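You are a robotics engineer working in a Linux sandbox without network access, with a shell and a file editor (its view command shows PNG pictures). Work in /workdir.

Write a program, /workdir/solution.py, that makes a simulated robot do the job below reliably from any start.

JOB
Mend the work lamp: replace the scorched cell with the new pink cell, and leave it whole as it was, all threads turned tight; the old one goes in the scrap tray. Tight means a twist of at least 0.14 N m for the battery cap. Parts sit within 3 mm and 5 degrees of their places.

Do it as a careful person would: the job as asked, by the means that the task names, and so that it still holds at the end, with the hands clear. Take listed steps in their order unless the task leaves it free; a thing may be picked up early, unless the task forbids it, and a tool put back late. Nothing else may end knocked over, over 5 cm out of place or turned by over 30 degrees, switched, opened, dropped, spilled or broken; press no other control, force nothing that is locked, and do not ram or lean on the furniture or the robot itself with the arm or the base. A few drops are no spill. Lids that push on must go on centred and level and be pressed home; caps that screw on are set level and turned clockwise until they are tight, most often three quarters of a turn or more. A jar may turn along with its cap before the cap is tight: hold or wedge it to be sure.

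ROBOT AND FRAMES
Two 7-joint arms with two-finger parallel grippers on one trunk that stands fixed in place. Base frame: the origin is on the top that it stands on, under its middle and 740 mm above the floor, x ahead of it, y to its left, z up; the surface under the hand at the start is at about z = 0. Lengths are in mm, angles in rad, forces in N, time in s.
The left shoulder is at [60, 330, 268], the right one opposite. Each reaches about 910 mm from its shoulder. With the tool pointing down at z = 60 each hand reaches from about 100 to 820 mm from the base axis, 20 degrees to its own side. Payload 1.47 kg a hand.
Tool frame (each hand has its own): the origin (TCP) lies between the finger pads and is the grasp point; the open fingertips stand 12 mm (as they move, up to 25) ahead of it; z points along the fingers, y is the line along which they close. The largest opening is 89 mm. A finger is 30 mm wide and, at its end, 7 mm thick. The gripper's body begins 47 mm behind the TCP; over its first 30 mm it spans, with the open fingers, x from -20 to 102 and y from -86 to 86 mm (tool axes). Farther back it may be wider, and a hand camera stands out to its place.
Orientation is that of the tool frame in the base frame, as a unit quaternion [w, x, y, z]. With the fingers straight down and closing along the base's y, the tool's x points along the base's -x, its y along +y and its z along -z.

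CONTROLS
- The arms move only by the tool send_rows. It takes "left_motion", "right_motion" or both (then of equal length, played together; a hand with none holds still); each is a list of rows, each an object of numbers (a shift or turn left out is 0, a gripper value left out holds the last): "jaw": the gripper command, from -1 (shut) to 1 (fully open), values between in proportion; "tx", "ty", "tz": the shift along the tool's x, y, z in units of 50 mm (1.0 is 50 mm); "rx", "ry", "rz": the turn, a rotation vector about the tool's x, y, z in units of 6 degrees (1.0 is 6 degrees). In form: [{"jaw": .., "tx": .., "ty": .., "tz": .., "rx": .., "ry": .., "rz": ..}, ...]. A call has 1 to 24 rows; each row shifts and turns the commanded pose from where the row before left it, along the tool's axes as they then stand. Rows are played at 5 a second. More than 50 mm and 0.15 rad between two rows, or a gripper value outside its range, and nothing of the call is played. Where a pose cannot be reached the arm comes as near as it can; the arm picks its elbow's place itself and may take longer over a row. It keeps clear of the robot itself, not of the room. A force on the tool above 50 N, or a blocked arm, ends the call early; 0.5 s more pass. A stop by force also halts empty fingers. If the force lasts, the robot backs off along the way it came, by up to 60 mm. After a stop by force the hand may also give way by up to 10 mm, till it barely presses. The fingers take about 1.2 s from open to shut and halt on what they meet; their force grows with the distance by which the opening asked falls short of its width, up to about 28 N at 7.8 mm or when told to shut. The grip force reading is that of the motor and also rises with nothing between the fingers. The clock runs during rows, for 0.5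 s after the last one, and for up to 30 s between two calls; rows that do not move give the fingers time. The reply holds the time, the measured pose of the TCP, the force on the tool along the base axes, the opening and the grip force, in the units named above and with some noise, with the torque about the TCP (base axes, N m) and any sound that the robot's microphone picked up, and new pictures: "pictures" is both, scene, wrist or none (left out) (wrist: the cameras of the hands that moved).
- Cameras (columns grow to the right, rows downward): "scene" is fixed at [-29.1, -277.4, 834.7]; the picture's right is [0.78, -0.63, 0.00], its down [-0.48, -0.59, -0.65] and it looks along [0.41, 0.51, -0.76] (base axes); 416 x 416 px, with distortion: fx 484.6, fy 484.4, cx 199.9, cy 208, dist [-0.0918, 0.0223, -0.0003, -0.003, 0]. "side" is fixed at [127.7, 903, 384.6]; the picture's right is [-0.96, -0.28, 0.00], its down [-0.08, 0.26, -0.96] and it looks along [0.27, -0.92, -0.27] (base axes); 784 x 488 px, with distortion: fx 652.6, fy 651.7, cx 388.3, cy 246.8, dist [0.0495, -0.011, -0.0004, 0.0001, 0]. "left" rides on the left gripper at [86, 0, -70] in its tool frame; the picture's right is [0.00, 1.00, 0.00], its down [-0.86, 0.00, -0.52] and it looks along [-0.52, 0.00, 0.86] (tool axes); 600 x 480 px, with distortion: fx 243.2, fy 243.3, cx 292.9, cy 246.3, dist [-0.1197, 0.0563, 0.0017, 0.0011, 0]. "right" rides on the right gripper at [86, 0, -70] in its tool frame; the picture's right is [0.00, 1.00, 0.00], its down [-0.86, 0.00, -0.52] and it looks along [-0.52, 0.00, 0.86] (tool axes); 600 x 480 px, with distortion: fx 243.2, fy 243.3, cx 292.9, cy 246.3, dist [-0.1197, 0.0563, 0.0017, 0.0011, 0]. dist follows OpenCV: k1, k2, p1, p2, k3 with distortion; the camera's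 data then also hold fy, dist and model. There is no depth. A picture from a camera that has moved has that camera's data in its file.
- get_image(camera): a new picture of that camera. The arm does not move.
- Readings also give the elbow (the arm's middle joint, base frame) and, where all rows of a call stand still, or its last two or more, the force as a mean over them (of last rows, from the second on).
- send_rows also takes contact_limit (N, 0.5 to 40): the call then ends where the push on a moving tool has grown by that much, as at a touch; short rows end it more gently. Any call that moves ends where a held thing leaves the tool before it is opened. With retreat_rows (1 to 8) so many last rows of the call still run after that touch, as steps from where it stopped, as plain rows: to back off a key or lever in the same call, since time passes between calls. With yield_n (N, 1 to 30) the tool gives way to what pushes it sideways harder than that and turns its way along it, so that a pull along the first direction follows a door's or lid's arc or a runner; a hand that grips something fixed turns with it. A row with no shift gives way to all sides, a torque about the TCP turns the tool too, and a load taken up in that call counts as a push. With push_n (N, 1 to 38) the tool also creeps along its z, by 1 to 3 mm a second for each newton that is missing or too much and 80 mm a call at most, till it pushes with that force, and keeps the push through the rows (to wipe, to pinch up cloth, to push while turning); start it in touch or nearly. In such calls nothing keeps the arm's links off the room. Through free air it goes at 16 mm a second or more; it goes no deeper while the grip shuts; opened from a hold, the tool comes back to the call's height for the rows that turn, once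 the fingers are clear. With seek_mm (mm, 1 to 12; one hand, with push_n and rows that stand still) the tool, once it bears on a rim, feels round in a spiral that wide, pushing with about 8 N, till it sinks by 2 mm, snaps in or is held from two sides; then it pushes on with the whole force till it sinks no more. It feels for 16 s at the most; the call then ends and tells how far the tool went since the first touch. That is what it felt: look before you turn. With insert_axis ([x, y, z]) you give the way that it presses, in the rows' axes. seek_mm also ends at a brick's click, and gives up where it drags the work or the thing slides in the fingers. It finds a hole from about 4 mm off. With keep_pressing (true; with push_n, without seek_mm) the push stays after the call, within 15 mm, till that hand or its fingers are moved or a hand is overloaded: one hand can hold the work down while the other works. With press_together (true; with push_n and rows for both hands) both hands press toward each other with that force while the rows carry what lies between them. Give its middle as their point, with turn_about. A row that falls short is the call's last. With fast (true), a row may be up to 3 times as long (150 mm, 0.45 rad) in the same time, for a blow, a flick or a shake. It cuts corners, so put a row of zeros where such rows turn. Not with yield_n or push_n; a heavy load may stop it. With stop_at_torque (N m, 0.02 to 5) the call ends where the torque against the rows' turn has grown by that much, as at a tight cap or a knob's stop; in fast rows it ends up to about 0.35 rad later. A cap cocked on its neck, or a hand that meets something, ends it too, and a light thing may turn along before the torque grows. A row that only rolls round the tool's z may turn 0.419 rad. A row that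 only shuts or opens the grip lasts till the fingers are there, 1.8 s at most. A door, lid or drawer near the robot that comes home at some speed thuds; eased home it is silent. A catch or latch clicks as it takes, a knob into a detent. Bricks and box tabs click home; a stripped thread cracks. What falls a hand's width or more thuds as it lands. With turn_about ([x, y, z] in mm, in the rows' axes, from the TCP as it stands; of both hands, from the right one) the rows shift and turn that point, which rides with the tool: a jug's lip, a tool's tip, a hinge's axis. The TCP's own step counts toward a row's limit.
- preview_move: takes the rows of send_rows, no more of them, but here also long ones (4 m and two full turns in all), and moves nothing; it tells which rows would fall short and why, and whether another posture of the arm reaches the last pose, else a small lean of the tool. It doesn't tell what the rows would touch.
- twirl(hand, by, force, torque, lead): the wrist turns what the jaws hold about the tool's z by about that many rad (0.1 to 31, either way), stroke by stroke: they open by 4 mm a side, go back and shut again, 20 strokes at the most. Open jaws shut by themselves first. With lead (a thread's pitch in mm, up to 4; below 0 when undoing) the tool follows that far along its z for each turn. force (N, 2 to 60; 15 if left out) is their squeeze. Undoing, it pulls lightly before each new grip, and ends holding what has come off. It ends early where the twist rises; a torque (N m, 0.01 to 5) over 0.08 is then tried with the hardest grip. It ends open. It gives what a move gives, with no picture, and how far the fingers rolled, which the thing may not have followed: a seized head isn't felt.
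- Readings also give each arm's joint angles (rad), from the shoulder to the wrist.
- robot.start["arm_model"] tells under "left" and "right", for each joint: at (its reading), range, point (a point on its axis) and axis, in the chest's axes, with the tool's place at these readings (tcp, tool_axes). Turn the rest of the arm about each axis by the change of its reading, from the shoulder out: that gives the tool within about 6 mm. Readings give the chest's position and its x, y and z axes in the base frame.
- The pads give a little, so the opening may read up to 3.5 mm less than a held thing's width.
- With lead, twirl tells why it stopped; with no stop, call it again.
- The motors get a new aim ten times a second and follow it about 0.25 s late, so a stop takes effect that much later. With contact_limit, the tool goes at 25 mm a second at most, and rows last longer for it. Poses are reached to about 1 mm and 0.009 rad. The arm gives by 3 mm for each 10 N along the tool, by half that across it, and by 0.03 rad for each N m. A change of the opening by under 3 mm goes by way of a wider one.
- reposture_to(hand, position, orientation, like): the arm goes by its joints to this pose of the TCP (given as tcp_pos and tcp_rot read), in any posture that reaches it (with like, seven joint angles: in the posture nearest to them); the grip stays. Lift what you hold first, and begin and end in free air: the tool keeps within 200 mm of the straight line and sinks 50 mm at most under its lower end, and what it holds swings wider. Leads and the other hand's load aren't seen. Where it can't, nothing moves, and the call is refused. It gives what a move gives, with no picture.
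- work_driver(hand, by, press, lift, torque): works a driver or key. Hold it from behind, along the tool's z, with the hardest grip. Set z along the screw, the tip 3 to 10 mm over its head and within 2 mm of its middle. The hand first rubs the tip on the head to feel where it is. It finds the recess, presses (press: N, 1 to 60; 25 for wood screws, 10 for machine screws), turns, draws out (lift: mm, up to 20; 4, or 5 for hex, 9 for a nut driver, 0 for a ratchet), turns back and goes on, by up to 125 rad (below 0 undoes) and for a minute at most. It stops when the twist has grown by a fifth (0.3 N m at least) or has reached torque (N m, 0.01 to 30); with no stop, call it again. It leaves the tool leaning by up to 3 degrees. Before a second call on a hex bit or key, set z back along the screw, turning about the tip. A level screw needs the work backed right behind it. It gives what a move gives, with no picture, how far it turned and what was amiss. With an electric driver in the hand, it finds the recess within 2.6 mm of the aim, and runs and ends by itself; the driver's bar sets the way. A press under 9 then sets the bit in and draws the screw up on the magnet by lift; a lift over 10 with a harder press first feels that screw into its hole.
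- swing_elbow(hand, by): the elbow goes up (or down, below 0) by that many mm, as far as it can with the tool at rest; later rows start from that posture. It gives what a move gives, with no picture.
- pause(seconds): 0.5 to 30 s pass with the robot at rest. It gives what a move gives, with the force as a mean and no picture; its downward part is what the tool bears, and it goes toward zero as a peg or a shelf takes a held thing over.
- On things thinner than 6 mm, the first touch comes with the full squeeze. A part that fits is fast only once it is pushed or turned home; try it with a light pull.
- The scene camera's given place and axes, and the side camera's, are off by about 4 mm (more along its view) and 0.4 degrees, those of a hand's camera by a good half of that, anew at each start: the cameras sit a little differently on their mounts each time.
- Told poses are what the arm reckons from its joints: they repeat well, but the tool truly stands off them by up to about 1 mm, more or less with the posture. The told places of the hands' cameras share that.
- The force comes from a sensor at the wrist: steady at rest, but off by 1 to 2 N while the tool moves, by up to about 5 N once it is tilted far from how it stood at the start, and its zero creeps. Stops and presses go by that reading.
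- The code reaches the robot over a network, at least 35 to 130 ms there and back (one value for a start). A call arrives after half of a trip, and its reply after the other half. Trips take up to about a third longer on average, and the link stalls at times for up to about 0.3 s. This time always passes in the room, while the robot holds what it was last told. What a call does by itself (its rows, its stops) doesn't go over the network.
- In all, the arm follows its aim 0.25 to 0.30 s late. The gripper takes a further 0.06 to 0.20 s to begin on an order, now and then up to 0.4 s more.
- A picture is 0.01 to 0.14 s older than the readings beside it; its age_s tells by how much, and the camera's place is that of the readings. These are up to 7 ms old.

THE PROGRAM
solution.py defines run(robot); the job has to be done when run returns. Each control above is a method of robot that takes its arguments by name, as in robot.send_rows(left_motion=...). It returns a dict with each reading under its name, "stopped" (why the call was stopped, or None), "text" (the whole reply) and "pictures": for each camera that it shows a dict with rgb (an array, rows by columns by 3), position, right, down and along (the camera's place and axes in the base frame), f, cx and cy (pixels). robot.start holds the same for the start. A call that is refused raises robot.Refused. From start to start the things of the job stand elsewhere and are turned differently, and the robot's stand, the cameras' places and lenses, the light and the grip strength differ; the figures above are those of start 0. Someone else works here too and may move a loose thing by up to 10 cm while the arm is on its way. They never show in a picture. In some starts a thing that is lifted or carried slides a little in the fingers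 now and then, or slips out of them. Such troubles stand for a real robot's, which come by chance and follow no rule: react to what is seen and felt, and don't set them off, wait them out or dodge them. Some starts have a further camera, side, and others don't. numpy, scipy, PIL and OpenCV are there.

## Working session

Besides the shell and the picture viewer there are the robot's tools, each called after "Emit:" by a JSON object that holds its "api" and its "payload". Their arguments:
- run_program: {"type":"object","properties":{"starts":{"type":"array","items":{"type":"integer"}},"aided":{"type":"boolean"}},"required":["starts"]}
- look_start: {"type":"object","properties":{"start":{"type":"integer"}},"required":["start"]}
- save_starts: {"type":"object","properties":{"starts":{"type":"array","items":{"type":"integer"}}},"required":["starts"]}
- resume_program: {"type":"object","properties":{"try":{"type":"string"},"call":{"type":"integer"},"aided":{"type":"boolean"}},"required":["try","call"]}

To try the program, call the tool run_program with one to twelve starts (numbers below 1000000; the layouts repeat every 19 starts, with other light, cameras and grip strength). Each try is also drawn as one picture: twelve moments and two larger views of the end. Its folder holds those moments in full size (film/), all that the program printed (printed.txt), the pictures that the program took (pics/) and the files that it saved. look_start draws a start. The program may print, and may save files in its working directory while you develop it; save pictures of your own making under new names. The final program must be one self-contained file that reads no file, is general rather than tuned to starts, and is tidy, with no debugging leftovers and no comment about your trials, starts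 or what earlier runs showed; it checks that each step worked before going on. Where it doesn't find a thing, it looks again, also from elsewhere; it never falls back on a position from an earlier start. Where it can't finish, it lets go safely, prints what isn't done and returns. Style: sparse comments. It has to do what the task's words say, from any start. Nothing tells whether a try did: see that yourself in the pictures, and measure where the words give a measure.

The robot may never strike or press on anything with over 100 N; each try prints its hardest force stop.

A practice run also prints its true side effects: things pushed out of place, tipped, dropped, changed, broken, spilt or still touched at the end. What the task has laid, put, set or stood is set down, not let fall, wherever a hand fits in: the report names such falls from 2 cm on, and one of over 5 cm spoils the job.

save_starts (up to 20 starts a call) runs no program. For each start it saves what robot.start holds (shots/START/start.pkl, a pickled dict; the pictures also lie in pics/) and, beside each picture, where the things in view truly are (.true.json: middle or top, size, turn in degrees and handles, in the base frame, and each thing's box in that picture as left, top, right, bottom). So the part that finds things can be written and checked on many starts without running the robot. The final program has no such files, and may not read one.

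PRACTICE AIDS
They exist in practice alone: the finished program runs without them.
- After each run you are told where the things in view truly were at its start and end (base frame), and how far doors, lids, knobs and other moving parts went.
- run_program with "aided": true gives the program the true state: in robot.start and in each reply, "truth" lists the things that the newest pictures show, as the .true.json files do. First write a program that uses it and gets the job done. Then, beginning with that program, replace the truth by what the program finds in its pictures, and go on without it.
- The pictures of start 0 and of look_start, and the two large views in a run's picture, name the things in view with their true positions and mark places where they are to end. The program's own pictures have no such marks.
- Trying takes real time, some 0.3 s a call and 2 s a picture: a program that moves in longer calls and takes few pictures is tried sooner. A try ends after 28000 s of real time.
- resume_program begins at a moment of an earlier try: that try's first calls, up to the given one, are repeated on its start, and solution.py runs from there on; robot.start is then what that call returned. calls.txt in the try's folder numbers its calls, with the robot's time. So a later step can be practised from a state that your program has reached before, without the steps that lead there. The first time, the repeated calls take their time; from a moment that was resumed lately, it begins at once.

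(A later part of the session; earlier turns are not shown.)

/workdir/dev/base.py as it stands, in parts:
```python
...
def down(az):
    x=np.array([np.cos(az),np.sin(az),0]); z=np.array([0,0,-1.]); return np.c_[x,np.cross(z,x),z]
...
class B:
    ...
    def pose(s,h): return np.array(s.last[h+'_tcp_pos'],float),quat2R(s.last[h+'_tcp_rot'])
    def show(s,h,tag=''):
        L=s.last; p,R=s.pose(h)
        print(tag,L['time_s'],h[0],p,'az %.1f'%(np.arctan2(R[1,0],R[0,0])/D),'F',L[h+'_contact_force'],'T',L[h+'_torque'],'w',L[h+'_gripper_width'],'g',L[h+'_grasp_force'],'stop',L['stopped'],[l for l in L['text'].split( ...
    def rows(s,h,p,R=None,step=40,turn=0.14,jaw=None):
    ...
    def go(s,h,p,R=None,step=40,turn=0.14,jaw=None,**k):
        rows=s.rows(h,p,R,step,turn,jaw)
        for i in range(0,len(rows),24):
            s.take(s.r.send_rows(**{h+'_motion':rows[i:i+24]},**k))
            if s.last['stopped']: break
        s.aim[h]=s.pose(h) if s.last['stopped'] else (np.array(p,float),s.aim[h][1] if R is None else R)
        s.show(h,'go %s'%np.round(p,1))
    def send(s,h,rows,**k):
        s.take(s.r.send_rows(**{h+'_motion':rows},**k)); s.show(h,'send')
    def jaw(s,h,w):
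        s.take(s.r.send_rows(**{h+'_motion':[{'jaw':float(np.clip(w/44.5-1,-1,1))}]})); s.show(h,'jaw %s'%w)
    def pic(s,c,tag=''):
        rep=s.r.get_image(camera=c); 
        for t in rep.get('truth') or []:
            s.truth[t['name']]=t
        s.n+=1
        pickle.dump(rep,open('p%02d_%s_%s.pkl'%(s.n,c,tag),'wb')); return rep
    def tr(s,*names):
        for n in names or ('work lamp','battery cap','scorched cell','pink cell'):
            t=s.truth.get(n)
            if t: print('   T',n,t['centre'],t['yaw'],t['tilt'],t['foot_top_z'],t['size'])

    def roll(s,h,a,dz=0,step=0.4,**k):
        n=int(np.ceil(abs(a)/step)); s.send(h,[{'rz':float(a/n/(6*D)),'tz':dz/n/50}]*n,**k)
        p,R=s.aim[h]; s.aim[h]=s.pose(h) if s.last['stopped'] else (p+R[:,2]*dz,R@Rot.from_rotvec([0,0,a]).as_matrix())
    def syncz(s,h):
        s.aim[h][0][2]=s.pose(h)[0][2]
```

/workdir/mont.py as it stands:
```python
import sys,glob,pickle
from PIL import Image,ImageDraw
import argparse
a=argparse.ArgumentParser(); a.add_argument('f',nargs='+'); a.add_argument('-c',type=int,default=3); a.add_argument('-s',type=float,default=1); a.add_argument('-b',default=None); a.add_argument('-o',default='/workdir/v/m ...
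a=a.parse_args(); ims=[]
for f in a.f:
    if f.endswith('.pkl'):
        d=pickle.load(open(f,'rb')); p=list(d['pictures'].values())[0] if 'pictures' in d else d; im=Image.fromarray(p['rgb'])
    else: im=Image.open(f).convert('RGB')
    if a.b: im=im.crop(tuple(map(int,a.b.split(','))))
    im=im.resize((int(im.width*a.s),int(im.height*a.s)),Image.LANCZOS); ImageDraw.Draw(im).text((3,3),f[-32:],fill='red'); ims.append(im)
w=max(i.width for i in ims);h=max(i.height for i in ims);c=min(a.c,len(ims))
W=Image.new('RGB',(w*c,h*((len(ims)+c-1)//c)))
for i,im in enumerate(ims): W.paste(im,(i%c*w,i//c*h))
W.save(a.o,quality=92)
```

```bash
cd /workdir/runs; cd $(ls -d */ | tail -1); cat log.txt | cut -c1-420 | grep -v '^left\|^right\|^chest'; python3 /workdir/mont.py $(ls p*.pkl | sed -n '1p;5p;7,14p') -c 5 -b 180,130,410,400 -s 1.6
```

```text
go [322.   69.5 160. ] 91.4 r [321.9  69.7 160.7] az 179.9 F [-0.6, -0.2, -0.9] T [0.01, -0.09, -0.01] w 20.7 g 28.0 stop None []
go [323.   69.5 160. ] 92.4 r [323.1  69.6 160.7] az 179.9 F [-0.5, -0.2, -0.8] T [0.03, -0.08, 0.0] w 20.7 g 27.8 stop None []
go [323.   69.5 140. ] 94.5 r [323.2  69.9 149.1] az 179.9 F [-1.0, 0.0, -0.3] T [0.0, -0.03, 0.0] w 20.7 g 28.0 stop stopped in row 8 (right hand): the force on the tool changed by as much as was asked; the commanded pose now lies on the row's line, as far along as the tool got ["stopped in row 8 (right hand): the force on the tool changed by as much as was asked; the commanded pose now lies on the row's line, as fa
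   T scorched cell [323.0, 69.0, 104.0] -92.0 1 [69.0, 139.0] [21.0, 21.0, 70.0]
   T work lamp [321.0, 91.0, 40.0] -92.0 0 [10.0, 70.0] [90.0, 55.0, 60.0]
go [323.   69.5 160. ] 95.4 r [323.3  69.3 160.4] az 179.9 F [-0.3, 0.0, -0.7] T [-0.01, -0.05, -0.01] w 20.7 g 28.0 stop None []
go [324.   69.5 160. ] 96.2 r [324.   68.7 160.2] az 179.9 F [-0.4, 0.1, -0.9] T [-0.02, -0.06, 0.0] w 20.7 g 28.9 stop None []
go [324.   69.5 140. ] 98.4 r [323.9  69.2 149.7] az 179.9 F [-1.0, 0.4, -0.5] T [-0.01, -0.01, 0.0] w 20.7 g 28.3 stop stopped in row 8 (right hand): the force on the tool changed by as much as was asked; the commanded pose now lies on the row's line, as far along as the tool got ["stopped in row 8 (right hand): the force on the tool changed by as much as was asked; the commanded pose now lies on the row's line, as 
   T scorched cell [324.0, 69.0, 104.0] -92.0 1 [69.0, 139.0] [21.0, 21.0, 70.0]
   T work lamp [321.0, 91.0, 40.0] -91.0 0 [10.0, 70.0] [90.0, 55.0, 60.0]
go [324.   69.5 160. ] 99.3 r [323.6  69.8 159.8] az 179.9 F [-0.6, 0.1, -0.8] T [-0.02, -0.1, -0.01] w 20.7 g 28.7 stop None []
go [322.   71.5 160. ] 100.1 r [322.1  71.7 159.6] az 179.9 F [-0.4, -0.1, -0.7] T [0.02, -0.07, 0.0] w 20.7 g 27.9 stop None []
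go [322.   71.5 140. ] 102.2 r [322.3  70.7 149.3] az 179.9 F [-0.7, -0.2, -0.2] T [-0.13, -0.11, 0.0] w 20.7 g 27.5 stop stopped in row 7 (right hand): the force on the tool changed by as much as was asked; the commanded pose now lies on the row's line, as far along as the tool got ["stopped in row 7 (right hand): the force on the tool changed by as much as was asked; the commanded pose now lies on the row's line, a
   T scorched cell [323.0, 70.0, 104.0] -92.0 1 [69.0, 139.0] [21.0, 21.0, 70.0]
   T work lamp [321.0, 91.0, 40.0] -91.0 0 [10.0, 70.0] [90.0, 55.0, 60.0]
go [322.   71.5 160. ] 103.1 r [321.6  72.6 160.7] az 179.9 F [-0.2, 0.2, -0.8] T [-0.02, -0.05, 0.0] w 20.7 g 28.5 stop None []
go [322.   66.5 160. ] 103.9 r [321.7  67.3 160.4] az 179.9 F [-0.5, 0.0, -0.6] T [-0.01, -0.08, 0.01] w 20.7 g 28.0 stop None []
go [322.   66.5 140. ] 105.9 r [322.   67.4 150.4] az 179.9 F [-0.2, 1.0, -0.2] T [0.04, -0.13, 0.0] w 20.7 g 28.2 stop stopped in row 7 (right hand): the force on the tool changed by as much as was asked; the commanded pose now lies on the row's line, as far along as the tool got ["stopped in row 7 (right hand): the force on the tool changed by as much as was asked; the commanded pose now lies on the row's line, as 
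   T scorched cell [322.0, 67.0, 105.0] -92.0 1 [70.0, 140.0] [21.0, 21.0, 70.0]
   T work lamp [321.0, 91.0, 40.0] -91.0 0 [10.0, 70.0] [90.0, 55.0, 60.0]
go [322.   66.5 160. ] 106.9 r [321.2  66.3 159.8] az 179.9 F [-0.5, 0.0, -0.7] T [0.0, -0.08, -0.01] w 20.7 g 28.0 stop None []
go [352 267 160] 108.7 r [352.  267.1 158.9] az 179.8 F [-0.1, 0.1, -0.5] T [0.02, -0.03, -0.02] w 20.7 g 27.7 stop None []
go [352 267 105] 109.8 r [351.5 267.1 104.2] az 179.8 F [-0.2, -0.5, -0.3] T [0.07, -0.04, -0.01] w 20.7 g 27.6 stop None []
go [352 267  88] 111.8 r [351.1 266.8  95. ] az 179.8 F [-0.3, 0.3, 0.4] T [0.02, -0.06, 0.0] w 20.7 g 28.2 stop stopped in row 7 (right hand): the force on the tool changed by as much as was asked; the commanded pose now lies on the row's line, as far along as the tool got ["stopped in row 7 (right hand): the force on the tool changed by as much as was asked; the commanded pose now lies on the row's line, as far alo
jaw 40 113.0 r [351.1 266.8  95. ] az 179.8 F [-0.4, 0.0, 0.1] T [0.0, -0.07, 0.0] w 40.0 g 0.0 stop None []
go [352 267 160] 114.0 r [351.5 266.6 159.7] az 179.8 F [-0.3, -0.1, -0.3] T [0.01, -0.06, 0.0] w 40.0 g 0.0 stop None []
   T scorched cell [351.0, 266.0, 49.0] -92.0 0 [14.0, 84.0] [21.0, 21.0, 70.0]
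go [322.   69.5 130. ] 115.9 r [322.1  68.9 129.8] az 179.9 F [-0.8, -0.2, 0.3] T [0.01, -0.12, 0.0] w 40.0 g 0.1 stop None []
go [372.   69.5 130. ] 117.1 r [372.3  69.8 129.7] az 179.9 F [-0.6, 0.0, 0.1] T [0.01, -0.09, -0.01] w 40.0 g 0.1 stop None []
go [ 419 -103  130] 118.8 r [ 419.2 -102.9  130.6] az 179.9 F [-0.5, 0.2, 0.1] T [-0.02, -0.07, -0.01] w 40.0 g 0.1 stop None []
go [ 419 -103   90] 119.7 r [ 419.4 -102.1   91.3] az 179.9 F [-0.5, -0.2, -0.4] T [0.03, -0.07, 0.01] w 40.0 g 0.1 stop None []
jaw 0 121.2 r [ 419.1 -102.3   91.2] az 179.9 F [-0.6, -0.2, -0.1] T [0.0, -0.09, 0.0] w 20.7 g 28.0 stop None []
go [ 419 -103  160] 122.2 r [ 419.3 -103.   161. ] az 179.9 F [-0.5, 0.3, -0.9] T [-0.05, -0.08, -0.01] w 20.7 g 28.0 stop None []
go [322.   69.5 160. ] 123.8 r [322.6  70.1 160.8] az 179.8 F [-0.6, 0.1, -0.9] T [0.0, -0.1, -0.01] w 20.7 g 27.8 stop None []
   T pink cell [323.0, 69.0, 114.0] 105.0 0 [79.0, 149.0] [21.0, 21.0, 70.0]
go [322.   69.5 135. ] 127.2 r [322.7  69.7 136.2] az 179.9 F [-0.9, 0.2, -0.5] T [-0.02, -0.14, 0.01] w 20.7 g 28.4 stop None []
go [322.   69.5  90. ] 130.2 r [322.2  69.5  99.3] az 179.9 F [-0.8, -0.4, 0.6] T [-0.08, -0.08, 0.0] w 20.7 g 28.0 stop stopped in row 12 (right hand): the force on the tool changed by as much as was asked; the commanded pose now lies on the row's line, as far along as the tool got ["stopped in row 12 (right hand): the force on the tool changed by as much as was asked; the commanded pose now lies on the row's line, 
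   T pink cell [322.0, 69.0, 53.0] 105.0 0 [18.0, 88.0] [21.0, 21.0, 70.0]
jaw 50 131.7 r [322.2  69.5  99.2] az 179.9 F [-0.5, 0.2, 0.0] T [-0.03, -0.08, 0.0] w 49.6 g 0.1 stop None []
go [322.   69.5 135. ] 132.5 r [322.2  69.1 135.1] az 179.8 F [-0.6, 0.1, -0.3] T [-0.02, -0.09, 0.0] w 49.6 g 0.0 stop None []
   T pink cell [322.0, 69.0, 53.0] 105.0 0 [18.0, 88.0] [21.0, 21.0, 70.0]
go [421  68 135] 133.8 r [421.9  68.4 134.2] az 179.9 F [-0.7, 0.1, -0.1] T [-0.02, -0.11, -0.01] w 49.6 g 0.0 stop None []
go [421  68  42] 135.0 r [420.5  68.4  41.2] az 179.9 F [-0.6, 0.3, -0.4] T [-0.04, -0.08, 0.01] w 49.6 g 0.0 stop None []
jaw 0 136.4 r [421.   68.6  41.4] az 179.9 F [-0.6, -0.2, 0.3] T [-0.03, -0.03, 0.01] w 33.9 g 27.5 stop None []
go [421  68 135] 137.6 r [420.6  68.1 135.2] az 179.8 F [-0.7, 0.0, -0.6] T [-0.01, -0.11, 0.0] w 33.9 g 28.0 stop None []
go [322.   69.5 135. ] 139.2 r [322.2  69.4 134.6] az -150.2 F [-0.6, -0.1, -0.2] T [0.01, -0.08, -0.01] w 33.9 g 27.6 stop None []
go [322.   69.5  92. ] 142.6 r [321.8  69.4 100. ] az -149.7 F [-0.7, 0.1, 0.4] T [-0.06, -0.08, 0.0] w 33.9 g 28.2 stop stopped in row 14 (right hand): the force on the tool changed by as much as was asked; the commanded pose now lies on the row's line, as far along as the tool got ["stopped in row 14 (right hand): the force on the tool changed by as much as was asked; the commanded pose now lies on the row's line, 
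   T battery cap [322.0, 69.0, 83.0] 163.0 0 [69.0, 98.0] [35.0, 35.0, 29.0]
send 143.9 r [321.9  69.6 100. ] az -149.7 F [-3.6, -5.6, 12.6] T [-0.15, 0.0, -0.01] w 33.9 g 28.4 stop None []
send 149.5 r [322.8  69.6  98.8] az -89.7 F [-3.9, -5.3, 12.7] T [-0.25, -0.05, 0.01] w 33.9 g 27.8 stop None []
   T work lamp [322.0, 92.0, 40.0] -92.0 0 [10.0, 70.0] [90.0, 55.0, 60.0]
   T battery cap [323.0, 70.0, 82.0] -137.0 0 [68.0, 97.0] [35.0, 35.0, 29.0]
jaw 50 151.2 r [322.7  69.5  98.8] az -89.7 F [-0.1, 0.0, -0.1] T [0.0, -0.02, 0.0] w 50.1 g 0.1 stop None []
send 154.6 r [322.   69.4  99.8] az -149.8 F [-0.5, 0.0, -0.2] T [0.01, -0.08, 0.0] w 50.1 g 0.1 stop None []
go [322.   69.5  97. ] 155.5 r [322.   69.6  96.8] az -150.1 F [-0.5, 0.1, -0.1] T [-0.02, -0.06, 0.01] w 50.1 g 0.1 stop None []
jaw 0 156.9 r [322.   69.4  96.8] az -150.1 F [-0.3, -0.8, 0.3] T [-0.01, -0.08, 0.01] w 33.9 g 28.1 stop None []
send 158.1 r [322.1  69.5  96.8] az -150.0 F [-3.9, -7.4, 14.5] T [-0.11, 0.05, 0.0] w 33.9 g 28.3 stop None []
send 163.3 r [322.8  69.3  95.6] az -89.8 F [-3.5, -6.8, 12.6] T [-0.24, -0.19, 0.03] w 33.9 g 27.4 stop None []
   T work lamp [322.0, 92.0, 40.0] -92.0 0 [10.0, 70.0] [90.0, 55.0, 60.0]
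   T battery cap [323.0, 70.0, 81.0] -76.0 0 [66.0, 95.0] [35.0, 35.0, 29.0]
jaw 50 165.1 r [322.7  69.2  95.5] az -90.0 F [-0.4, 0.1, -0.1] T [-0.01, -0.07, 0.0] w 50.1 g 0.0 stop None []
send 168.5 r [322.1  69.4  96.4] az -149.9 F [-0.3, 0.0, -0.2] T [-0.02, -0.05, -0.01] w 50.1 g 0.0 stop None []
go [322.   69.5  97. ] 169.3 r [322.1  69.4  97. ] az -150.2 F [-0.2, 0.0, 0.0] T [0.0, -0.04, 0.0] w 50.1 g 0.1 stop None []
jaw 0 170.7 r [321.8  69.8  97.2] az -150.2 F [-1.8, 1.0, 0.5] T [0.05, -0.05, 0.01] w 33.9 g 28.1 stop None []
send 171.9 r [321.8  69.9  97.1] az -150.2 F [-5.1, -5.9, 14.9] T [-0.06, 0.03, 0.02] w 33.9 g 27.8 stop None []
send 176.7 r [322.9  69.5  95.9] az -90.2 F [-3.7, -4.8, 11.2] T [-0.13, -0.03, 0.03] w 33.9 g 27.9 stop None []
   T work lamp [322.0, 92.0, 40.0] -91.0 0 [10.0, 70.0] [90.0, 55.0, 60.0]
   T battery cap [323.0, 70.0, 80.0] -16.0 0 [65.0, 94.0] [35.0, 35.0, 29.0]
jaw 50 178.5 r [322.8  69.3  95.9] az -90.2 F [-0.5, 0.1, 0.1] T [-0.01, -0.08, -0.01] w 50.1 g 0.0 stop None []
send 181.9 r [322.4  70.   98. ] az -150.1 F [-0.2, 0.0, -0.1] T [0.02, -0.04, 0.0] w 50.1 g 0.1 stop None []
go [322.   69.5  97. ] 182.7 r [322.5  69.9  96.9] az -150.2 F [-0.5, 0.1, 0.1] T [-0.02, -0.07, 0.0] w 50.1 g 0.1 stop None []
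jaw 0 184.2 r [322.3  70.1  97. ] az -150.2 F [-0.9, 0.8, 0.5] T [-0.03, -0.05, -0.01] w 33.9 g 28.7 stop None []
send 185.4 r [322.3  70.2  96.9] az -150.2 F [-4.1, -5.1, 12.8] T [-0.11, 0.03, -0.01] w 33.9 g 27.9 stop None []
send 188.6 r [323.5  70.4  96.1] az 43.8 F [0.5, -1.5, 0.6] T [0.03, -0.06, -0.04] w 33.9 g 28.4 stop stopped in row 14 (right hand): the torque grew by the amount asked; the commanded pose is now the measured one ['stopped in row 14 (right hand): the torque grew by the amount asked; the commanded pose is now the measured one']
   T work lamp [319.0, 91.0, 40.0] -83.0 0 [10.0, 70.0] [90.0, 55.0, 60.0]
   T battery cap [323.0, 70.0, 79.0] 178.0 0 [64.0, 93.0] [35.0, 35.0, 29.0]
time_s: 188.6
stopped in row 14 (right hand): the torque grew by the amount asked; the commanded pose is now the measured one
send 189.5 r [323.5  70.5  96.1] az 42.5 F [-2.0, -8.5, 13.3] T [-0.05, 0.1, 0.23] w 33.9 g 27.7 stop None []
send 190.3 r [323.6  70.7  96. ] az 40.5 F [-5.8, -10.6, 21.4] T [-0.25, 0.07, 0.24] w 33.9 g 27.8 stop None []
send 191.2 r [324.2  71.2  95.5] az 38.2 F [-5.7, -10.4, 22.3] T [-0.31, 0.02, 0.24] w 33.9 g 28.0 stop None []
send 192.0 r [324.2  71.3  95.4] az 36.4 F [-5.0, -11.6, 25.0] T [-0.26, 0.2, 0.26] w 33.9 g 27.6 stop None []
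send 192.8 r [324.4  71.4  95.4] az 34.3 F [-5.1, -11.8, 24.7] T [-0.3, 0.04, 0.25] w 33.9 g 28.0 stop None []
send 193.8 r [325.1  71.8  94.2] az 32.2 F [-2.0, -8.5, 20.9] T [-0.25, 0.07, 0.25] w 33.9 g 27.6 stop None []
send 194.6 r [325.3  72.   93.3] az 30.6 F [-2.3, -8.5, 20.8] T [-0.26, 0.0, 0.38] w 34.4 g 27.8 stop None []
send 195.4 r [325.8  72.3  92. ] az 28.4 F [-0.4, -7.1, 19.6] T [-0.08, -0.01, 0.35] w 34.4 g 28.3 stop None []
send 196.2 r [326.5  72.4  90.2] az 26.1 F [-1.0, -7.1, 21.1] T [-0.17, 0.04, 0.19] w 34.7 g 27.5 stop None []
send 197.1 r [326.9  72.5  89.5] az 24.4 F [-1.8, -7.8, 22.7] T [-0.17, 0.08, 0.23] w 34.7 g 27.4 stop None []
send 197.9 r [327.   72.5  89.4] az 23.1 F [-0.6, -9.9, 25.0] T [-0.28, 0.22, 0.71] w 34.7 g 27.9 stop None []
send 198.7 r [327.2  72.5  89.3] az 21.2 F [-0.9, -10.7, 25.2] T [-0.24, 0.25, 0.66] w 34.7 g 28.0 stop None []
send 199.6 r [327.5  72.4  89.2] az 19.2 F [-0.2, -9.9, 25.0] T [-0.29, 0.24, 0.58] w 34.7 g 27.7 stop None []
send 200.5 r [327.7  72.3  89.2] az 17.1 F [1.0, -8.7, 24.0] T [-0.26, 0.25, 0.67] w 34.7 g 28.1 stop None []
send 201.3 r [328.1  72.3  89.1] az 14.8 F [1.2, -9.5, 24.2] T [-0.26, 0.19, 0.55] w 34.7 g 27.7 stop None []
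send 202.1 r [328.3  72.2  89.1] az 12.9 F [0.8, -10.2, 26.1] T [-0.27, 0.22, 0.66] w 34.7 g 27.9 stop None []
send 202.9 r [328.5  72.1  89.1] az 10.9 F [1.4, -9.6, 24.1] T [-0.25, 0.26, 0.61] w 34.4 g 27.6 stop None []
send 203.7 r [328.9  72.   89.1] az 8.8 F [1.9, -10.9, 26.5] T [-0.33, 0.28, 0.56] w 34.4 g 28.4 stop None []
send 204.6 r [329.3  71.9  89.1] az 6.7 F [2.0, -9.9, 23.5] T [-0.3, 0.03, 0.55] w 33.9 g 27.7 stop None []
send 205.6 r [329.7  71.8  89.2] az 4.9 F [1.9, -10.5, 25.6] T [-0.3, 0.15, 0.66] w 33.6 g 27.9 stop None []
send 206.4 r [330.   71.7  89.2] az 3.2 F [4.9, -10.2, 24.9] T [-0.5, 0.15, 0.97] w 33.9 g 28.0 stop None []
send 207.2 r [330.4  71.2  89.1] az 1.1 F [5.4, -9.4, 24.9] T [-0.57, 0.16, 0.8] w 34.4 g 27.9 stop None []
send 208.0 r [330.8  71.   89.1] az -0.9 F [5.3, -9.6, 24.7] T [-0.58, 0.14, 0.74] w 34.4 g 27.8 stop None []
send 208.8 r [331.1  70.9  89.2] az -2.9 F [6.0, -11.6, 25.4] T [-0.4, 0.26, 0.86] w 34.7 g 27.9 stop None []
send 209.6 r [331.6  70.6  89.2] az -5.0 F [5.7, -10.9, 25.3] T [-0.55, 0.11, 0.72] w 34.7 g 27.9 stop None []
send 210.5 r [331.9  70.3  89.2] az -7.1 F [6.7, -11.3, 25.0] T [-0.56, 0.16, 0.76] w 34.7 g 27.7 stop None []
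send 211.3 r [331.8  70.   89.2] az -9.2 F [5.5, -12.4, 25.7] T [-0.34, 0.16, 0.72] w 34.7 g 27.6 stop None []
send 212.1 r [331.9  69.6  89.2] az -11.3 F [5.3, -13.6, 24.8] T [-0.29, 0.18, 0.77] w 34.7 g 27.5 stop None []
send 212.9 r [332.2  69.2  89.2] az -13.2 F [6.9, -13.8, 24.4] T [-0.5, 0.11, 0.72] w 34.7 g 28.1 stop None []
send 213.8 r [332.5  68.7  89.4] az -15.3 F [6.4, -14.7, 26.1] T [-0.52, 0.2, 0.67] w 34.7 g 27.9 stop None []
   T work lamp [319.0, 93.0, 40.0] -84.0 0 [10.0, 70.0] [90.0, 55.0, 60.0]
   T battery cap [323.0, 71.0, 79.0] 170.0 0 [64.0, 93.0] [35.0, 35.0, 29.0]
   T scorched cell [351.0, 266.0, 49.0] -92.0 0 [14.0, 84.0] [21.0, 21.0, 70.0]
   T pink cell [323.0, 71.0, 53.0] 113.0 0 [18.0, 88.0] [21.0, 21.0, 70.0]
```

View /workdir/v/m.jpg

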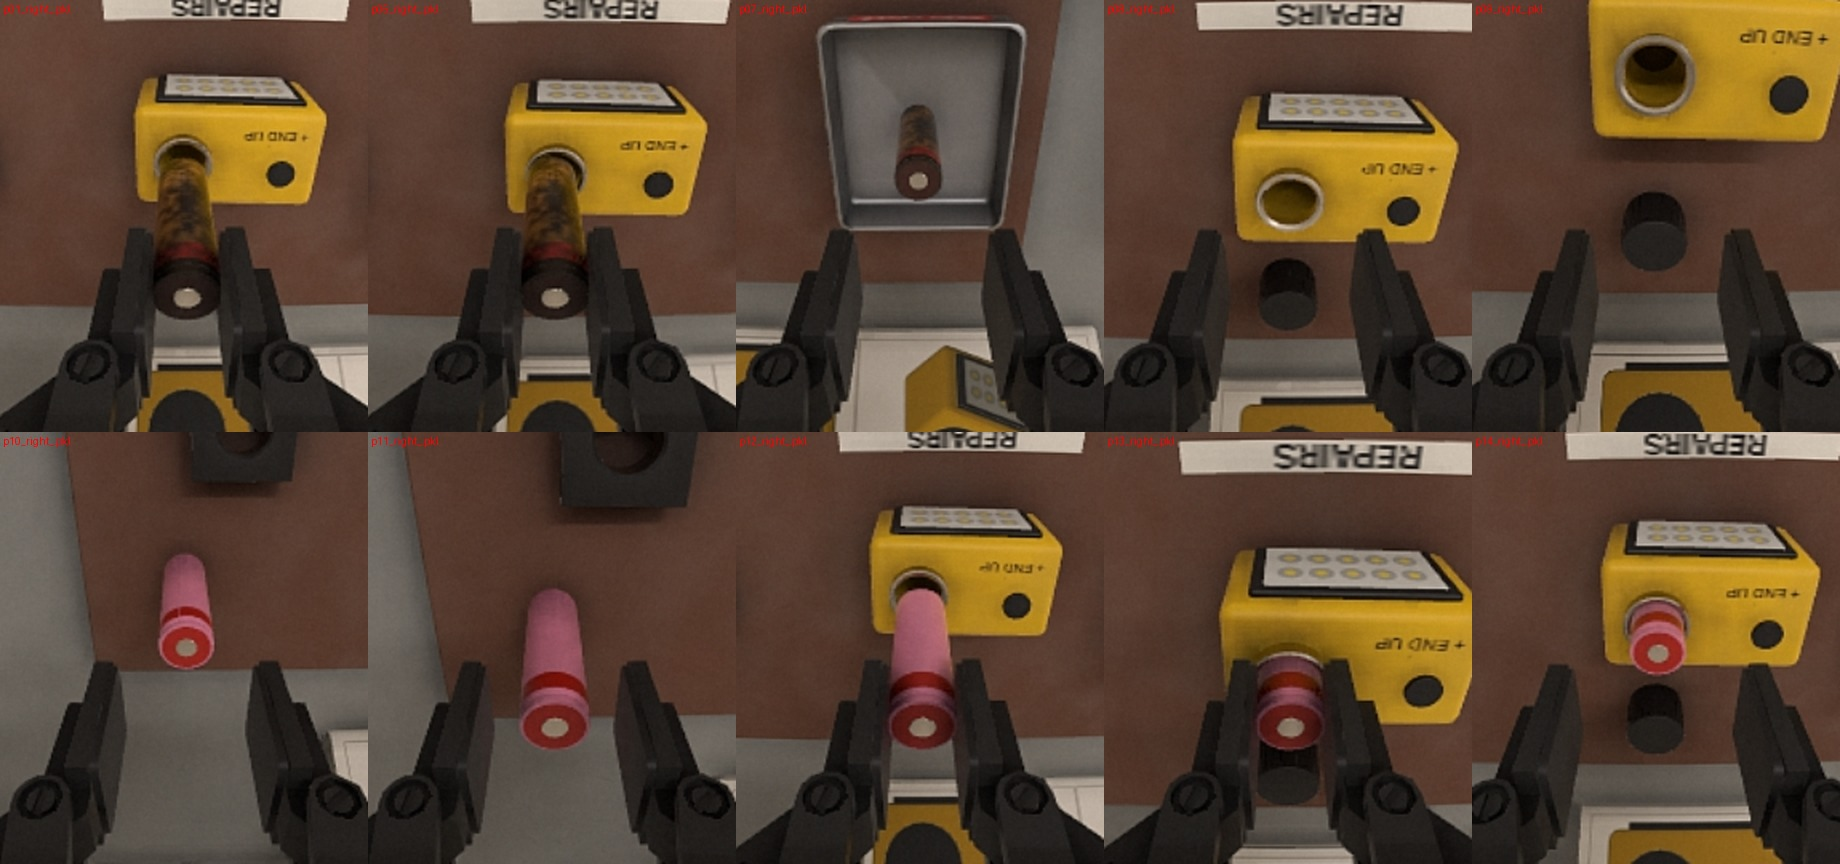

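```bash
cd /workdir; python3 - <<'E'
s=open('dev/base.py').read()
s=s.replace("'stop',L['stopped'],","'stop',str(L['stopped'])[:110],").replace("'left joints')","'left joints','stopped')")
s=s.replace("        s.n+=1\n","        s.n+=1; rep['last']={k:v for k,v in s.last.items() if k not in('pictures','text')}\n")
open('dev/base.py','w').write(s)
E
cat > dev/e5.py <<'E'
def run(robot):
    b=B(robot); h='right'; R=down(np.pi)
    P=lambda n: np.array(b.truth[n]['centre'],float)
    at=lambda z,c:[c[0],c[1],z]
    b.go('left',[250,560,350],R)
    c=P('battery cap')
    b.go(h,at(260,c+[100,0,0]),R); b.pic(h,'survey'); b.tr()
    for az,z in ((180,180),(90,180),(0,180),(-90,180),(-90,130),(0,130),(90,130),(180,130)):
        c=P('battery cap'); b.go(h,at(z,c),down(az*D)); b.pic(h,'cal')
    b.tr()
    b.roll(h,265*D); b.jaw(h,50)
    for i in range(5):
        b.go(h,at(97+i,c)); b.jaw(h,0)
        b.send(h,[{'tx':0}]*3,push_n=9 if i==0 else 5)
        if i==0:
            b.roll(h,-5*D,push_n=9,step=0.03); b.roll(h,-35*D,push_n=9,step=0.1); b.roll(h,-240*D,push_n=5)
        else: b.roll(h,-(280 if i<4 else 150)*D,push_n=5)
        if i==4: break
        b.jaw(h,50); b.roll(h,(280 if i<3 else 150)*D,dz=-6); b.syncz(h)
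    b.syncz(h); b.go(h,at(105,c)); b.syncz(h); b.pic(h,'capheld'); b.tr()
    b.go(h,at(140,c),R,step=10); b.pic(h,'capheld'); b.tr('battery cap')
    k=c+[90,0,0]
    b.go(h,at(140,k)); b.go(h,at(60,k)); b.pic(h,'capheld'); b.tr('battery cap'); b.go(h,at(36,k),contact_limit=3,step=3); b.jaw(h,50)
    b.go(h,at(130,k)); b.go(h,at(130,c)); b.pic(h,'old'); b.tr()
    c=P('scorched cell'); b.jaw(h,36); b.go(h,at(98,c)); b.jaw(h,0); b.pic(h,'oldheld'); b.go(h,at(162,c),step=10); b.pic(h,'oldheld'); b.tr('scorched cell')
    t=P('scrap tray'); b.go(h,at(162,t)); b.go(h,at(112,t)); b.pic(h,'oldheld'); b.tr('scorched cell','scrap tray'); b.go(h,at(88,t),contact_limit=3,step=3); b.jaw(h,50); b.go(h,at(160,t)); b.pic(h,'tray'); b.tr()
    b.go(h,at(130,c)); b.pic(h,'neck')
    p=P('pink cell'); b.go(h,at(150,p)); b.pic(h,'pink'); b.tr('pink cell')
    p=P('pink cell'); b.go(h,at(120,p)); b.pic(h,'pink'); b.tr('pink cell')
    p=P('pink cell'); b.go(h,at(120,p)); b.go(h,at(90,p)); b.jaw(h,0); b.pic(h,'pinkheld'); b.tr('pink cell'); b.go(h,at(162,p),step=15); b.pic(h,'pinkheld'); b.tr('pink cell')
    b.go(h,at(162,c)); b.pic(h,'pinkheld'); b.tr('pink cell','work lamp')
    b.go(h,at(140,c),step=3,contact_limit=3)
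    if b.last['stopped']:
        b.pic(h,'pinkheld'); b.tr('pink cell','work lamp')
        b.send(h,[{'tx':0}]*3,push_n=6,seek_mm=4); b.aim[h]=b.pose(h); c=b.pose(h)[0]; b.pic(h,'pinkheld'); b.tr('pink cell','work lamp')
    b.go(h,at(95,c),step=5,contact_limit=6); b.jaw(h,50); b.go(h,at(160,c),R); b.go(h,at(130,c)); b.pic(h,'pinkin'); b.tr()
    c=P('pink cell'); k=P('battery cap'); b.go(h,at(130,k)); b.go(h,at(85,k)); b.pic(h,'cap'); k=P('battery cap'); b.go(h,at(85,k)); b.go(h,at(42,k)); b.jaw(h,0); b.pic(h,'capheld'); b.tr('battery cap')
    b.go(h,at(138,k),step=15); b.go(h,at(138,c),down(195*D)); b.pic(h,'capheld'); b.tr(); b.go(h,at(92,c),contact_limit=4,step=4); b.pic(h,'capheld'); b.tr('battery cap')
    for i in range(6):
        b.send(h,[{'tx':0}]*3,push_n=7)
        if i<3: b.roll(h,280*D,push_n=7,stop_at_torque=0.1)
        else:
            b.roll(h,160*D,push_n=8,stop_at_torque=0.1)
            for j in range(15):
                b.roll(h,8*D,push_n=8)
                if b.last['right_torque'][2]>0.24: break
        if b.last['stopped'] or b.last['right_torque'][2]>0.2: break
        b.jaw(h,50); b.syncz(h); b.roll(h,-280*D,dz=-7); b.syncz(h); b.go(h,at(98,c)); b.jaw(h,0)
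    b.jaw(h,50); b.go(h,at(160,c)); b.pic(h,'end'); b.tr()
E
cat dev/base.py dev/e5.py > solution.py
```

```text
(no output)
```

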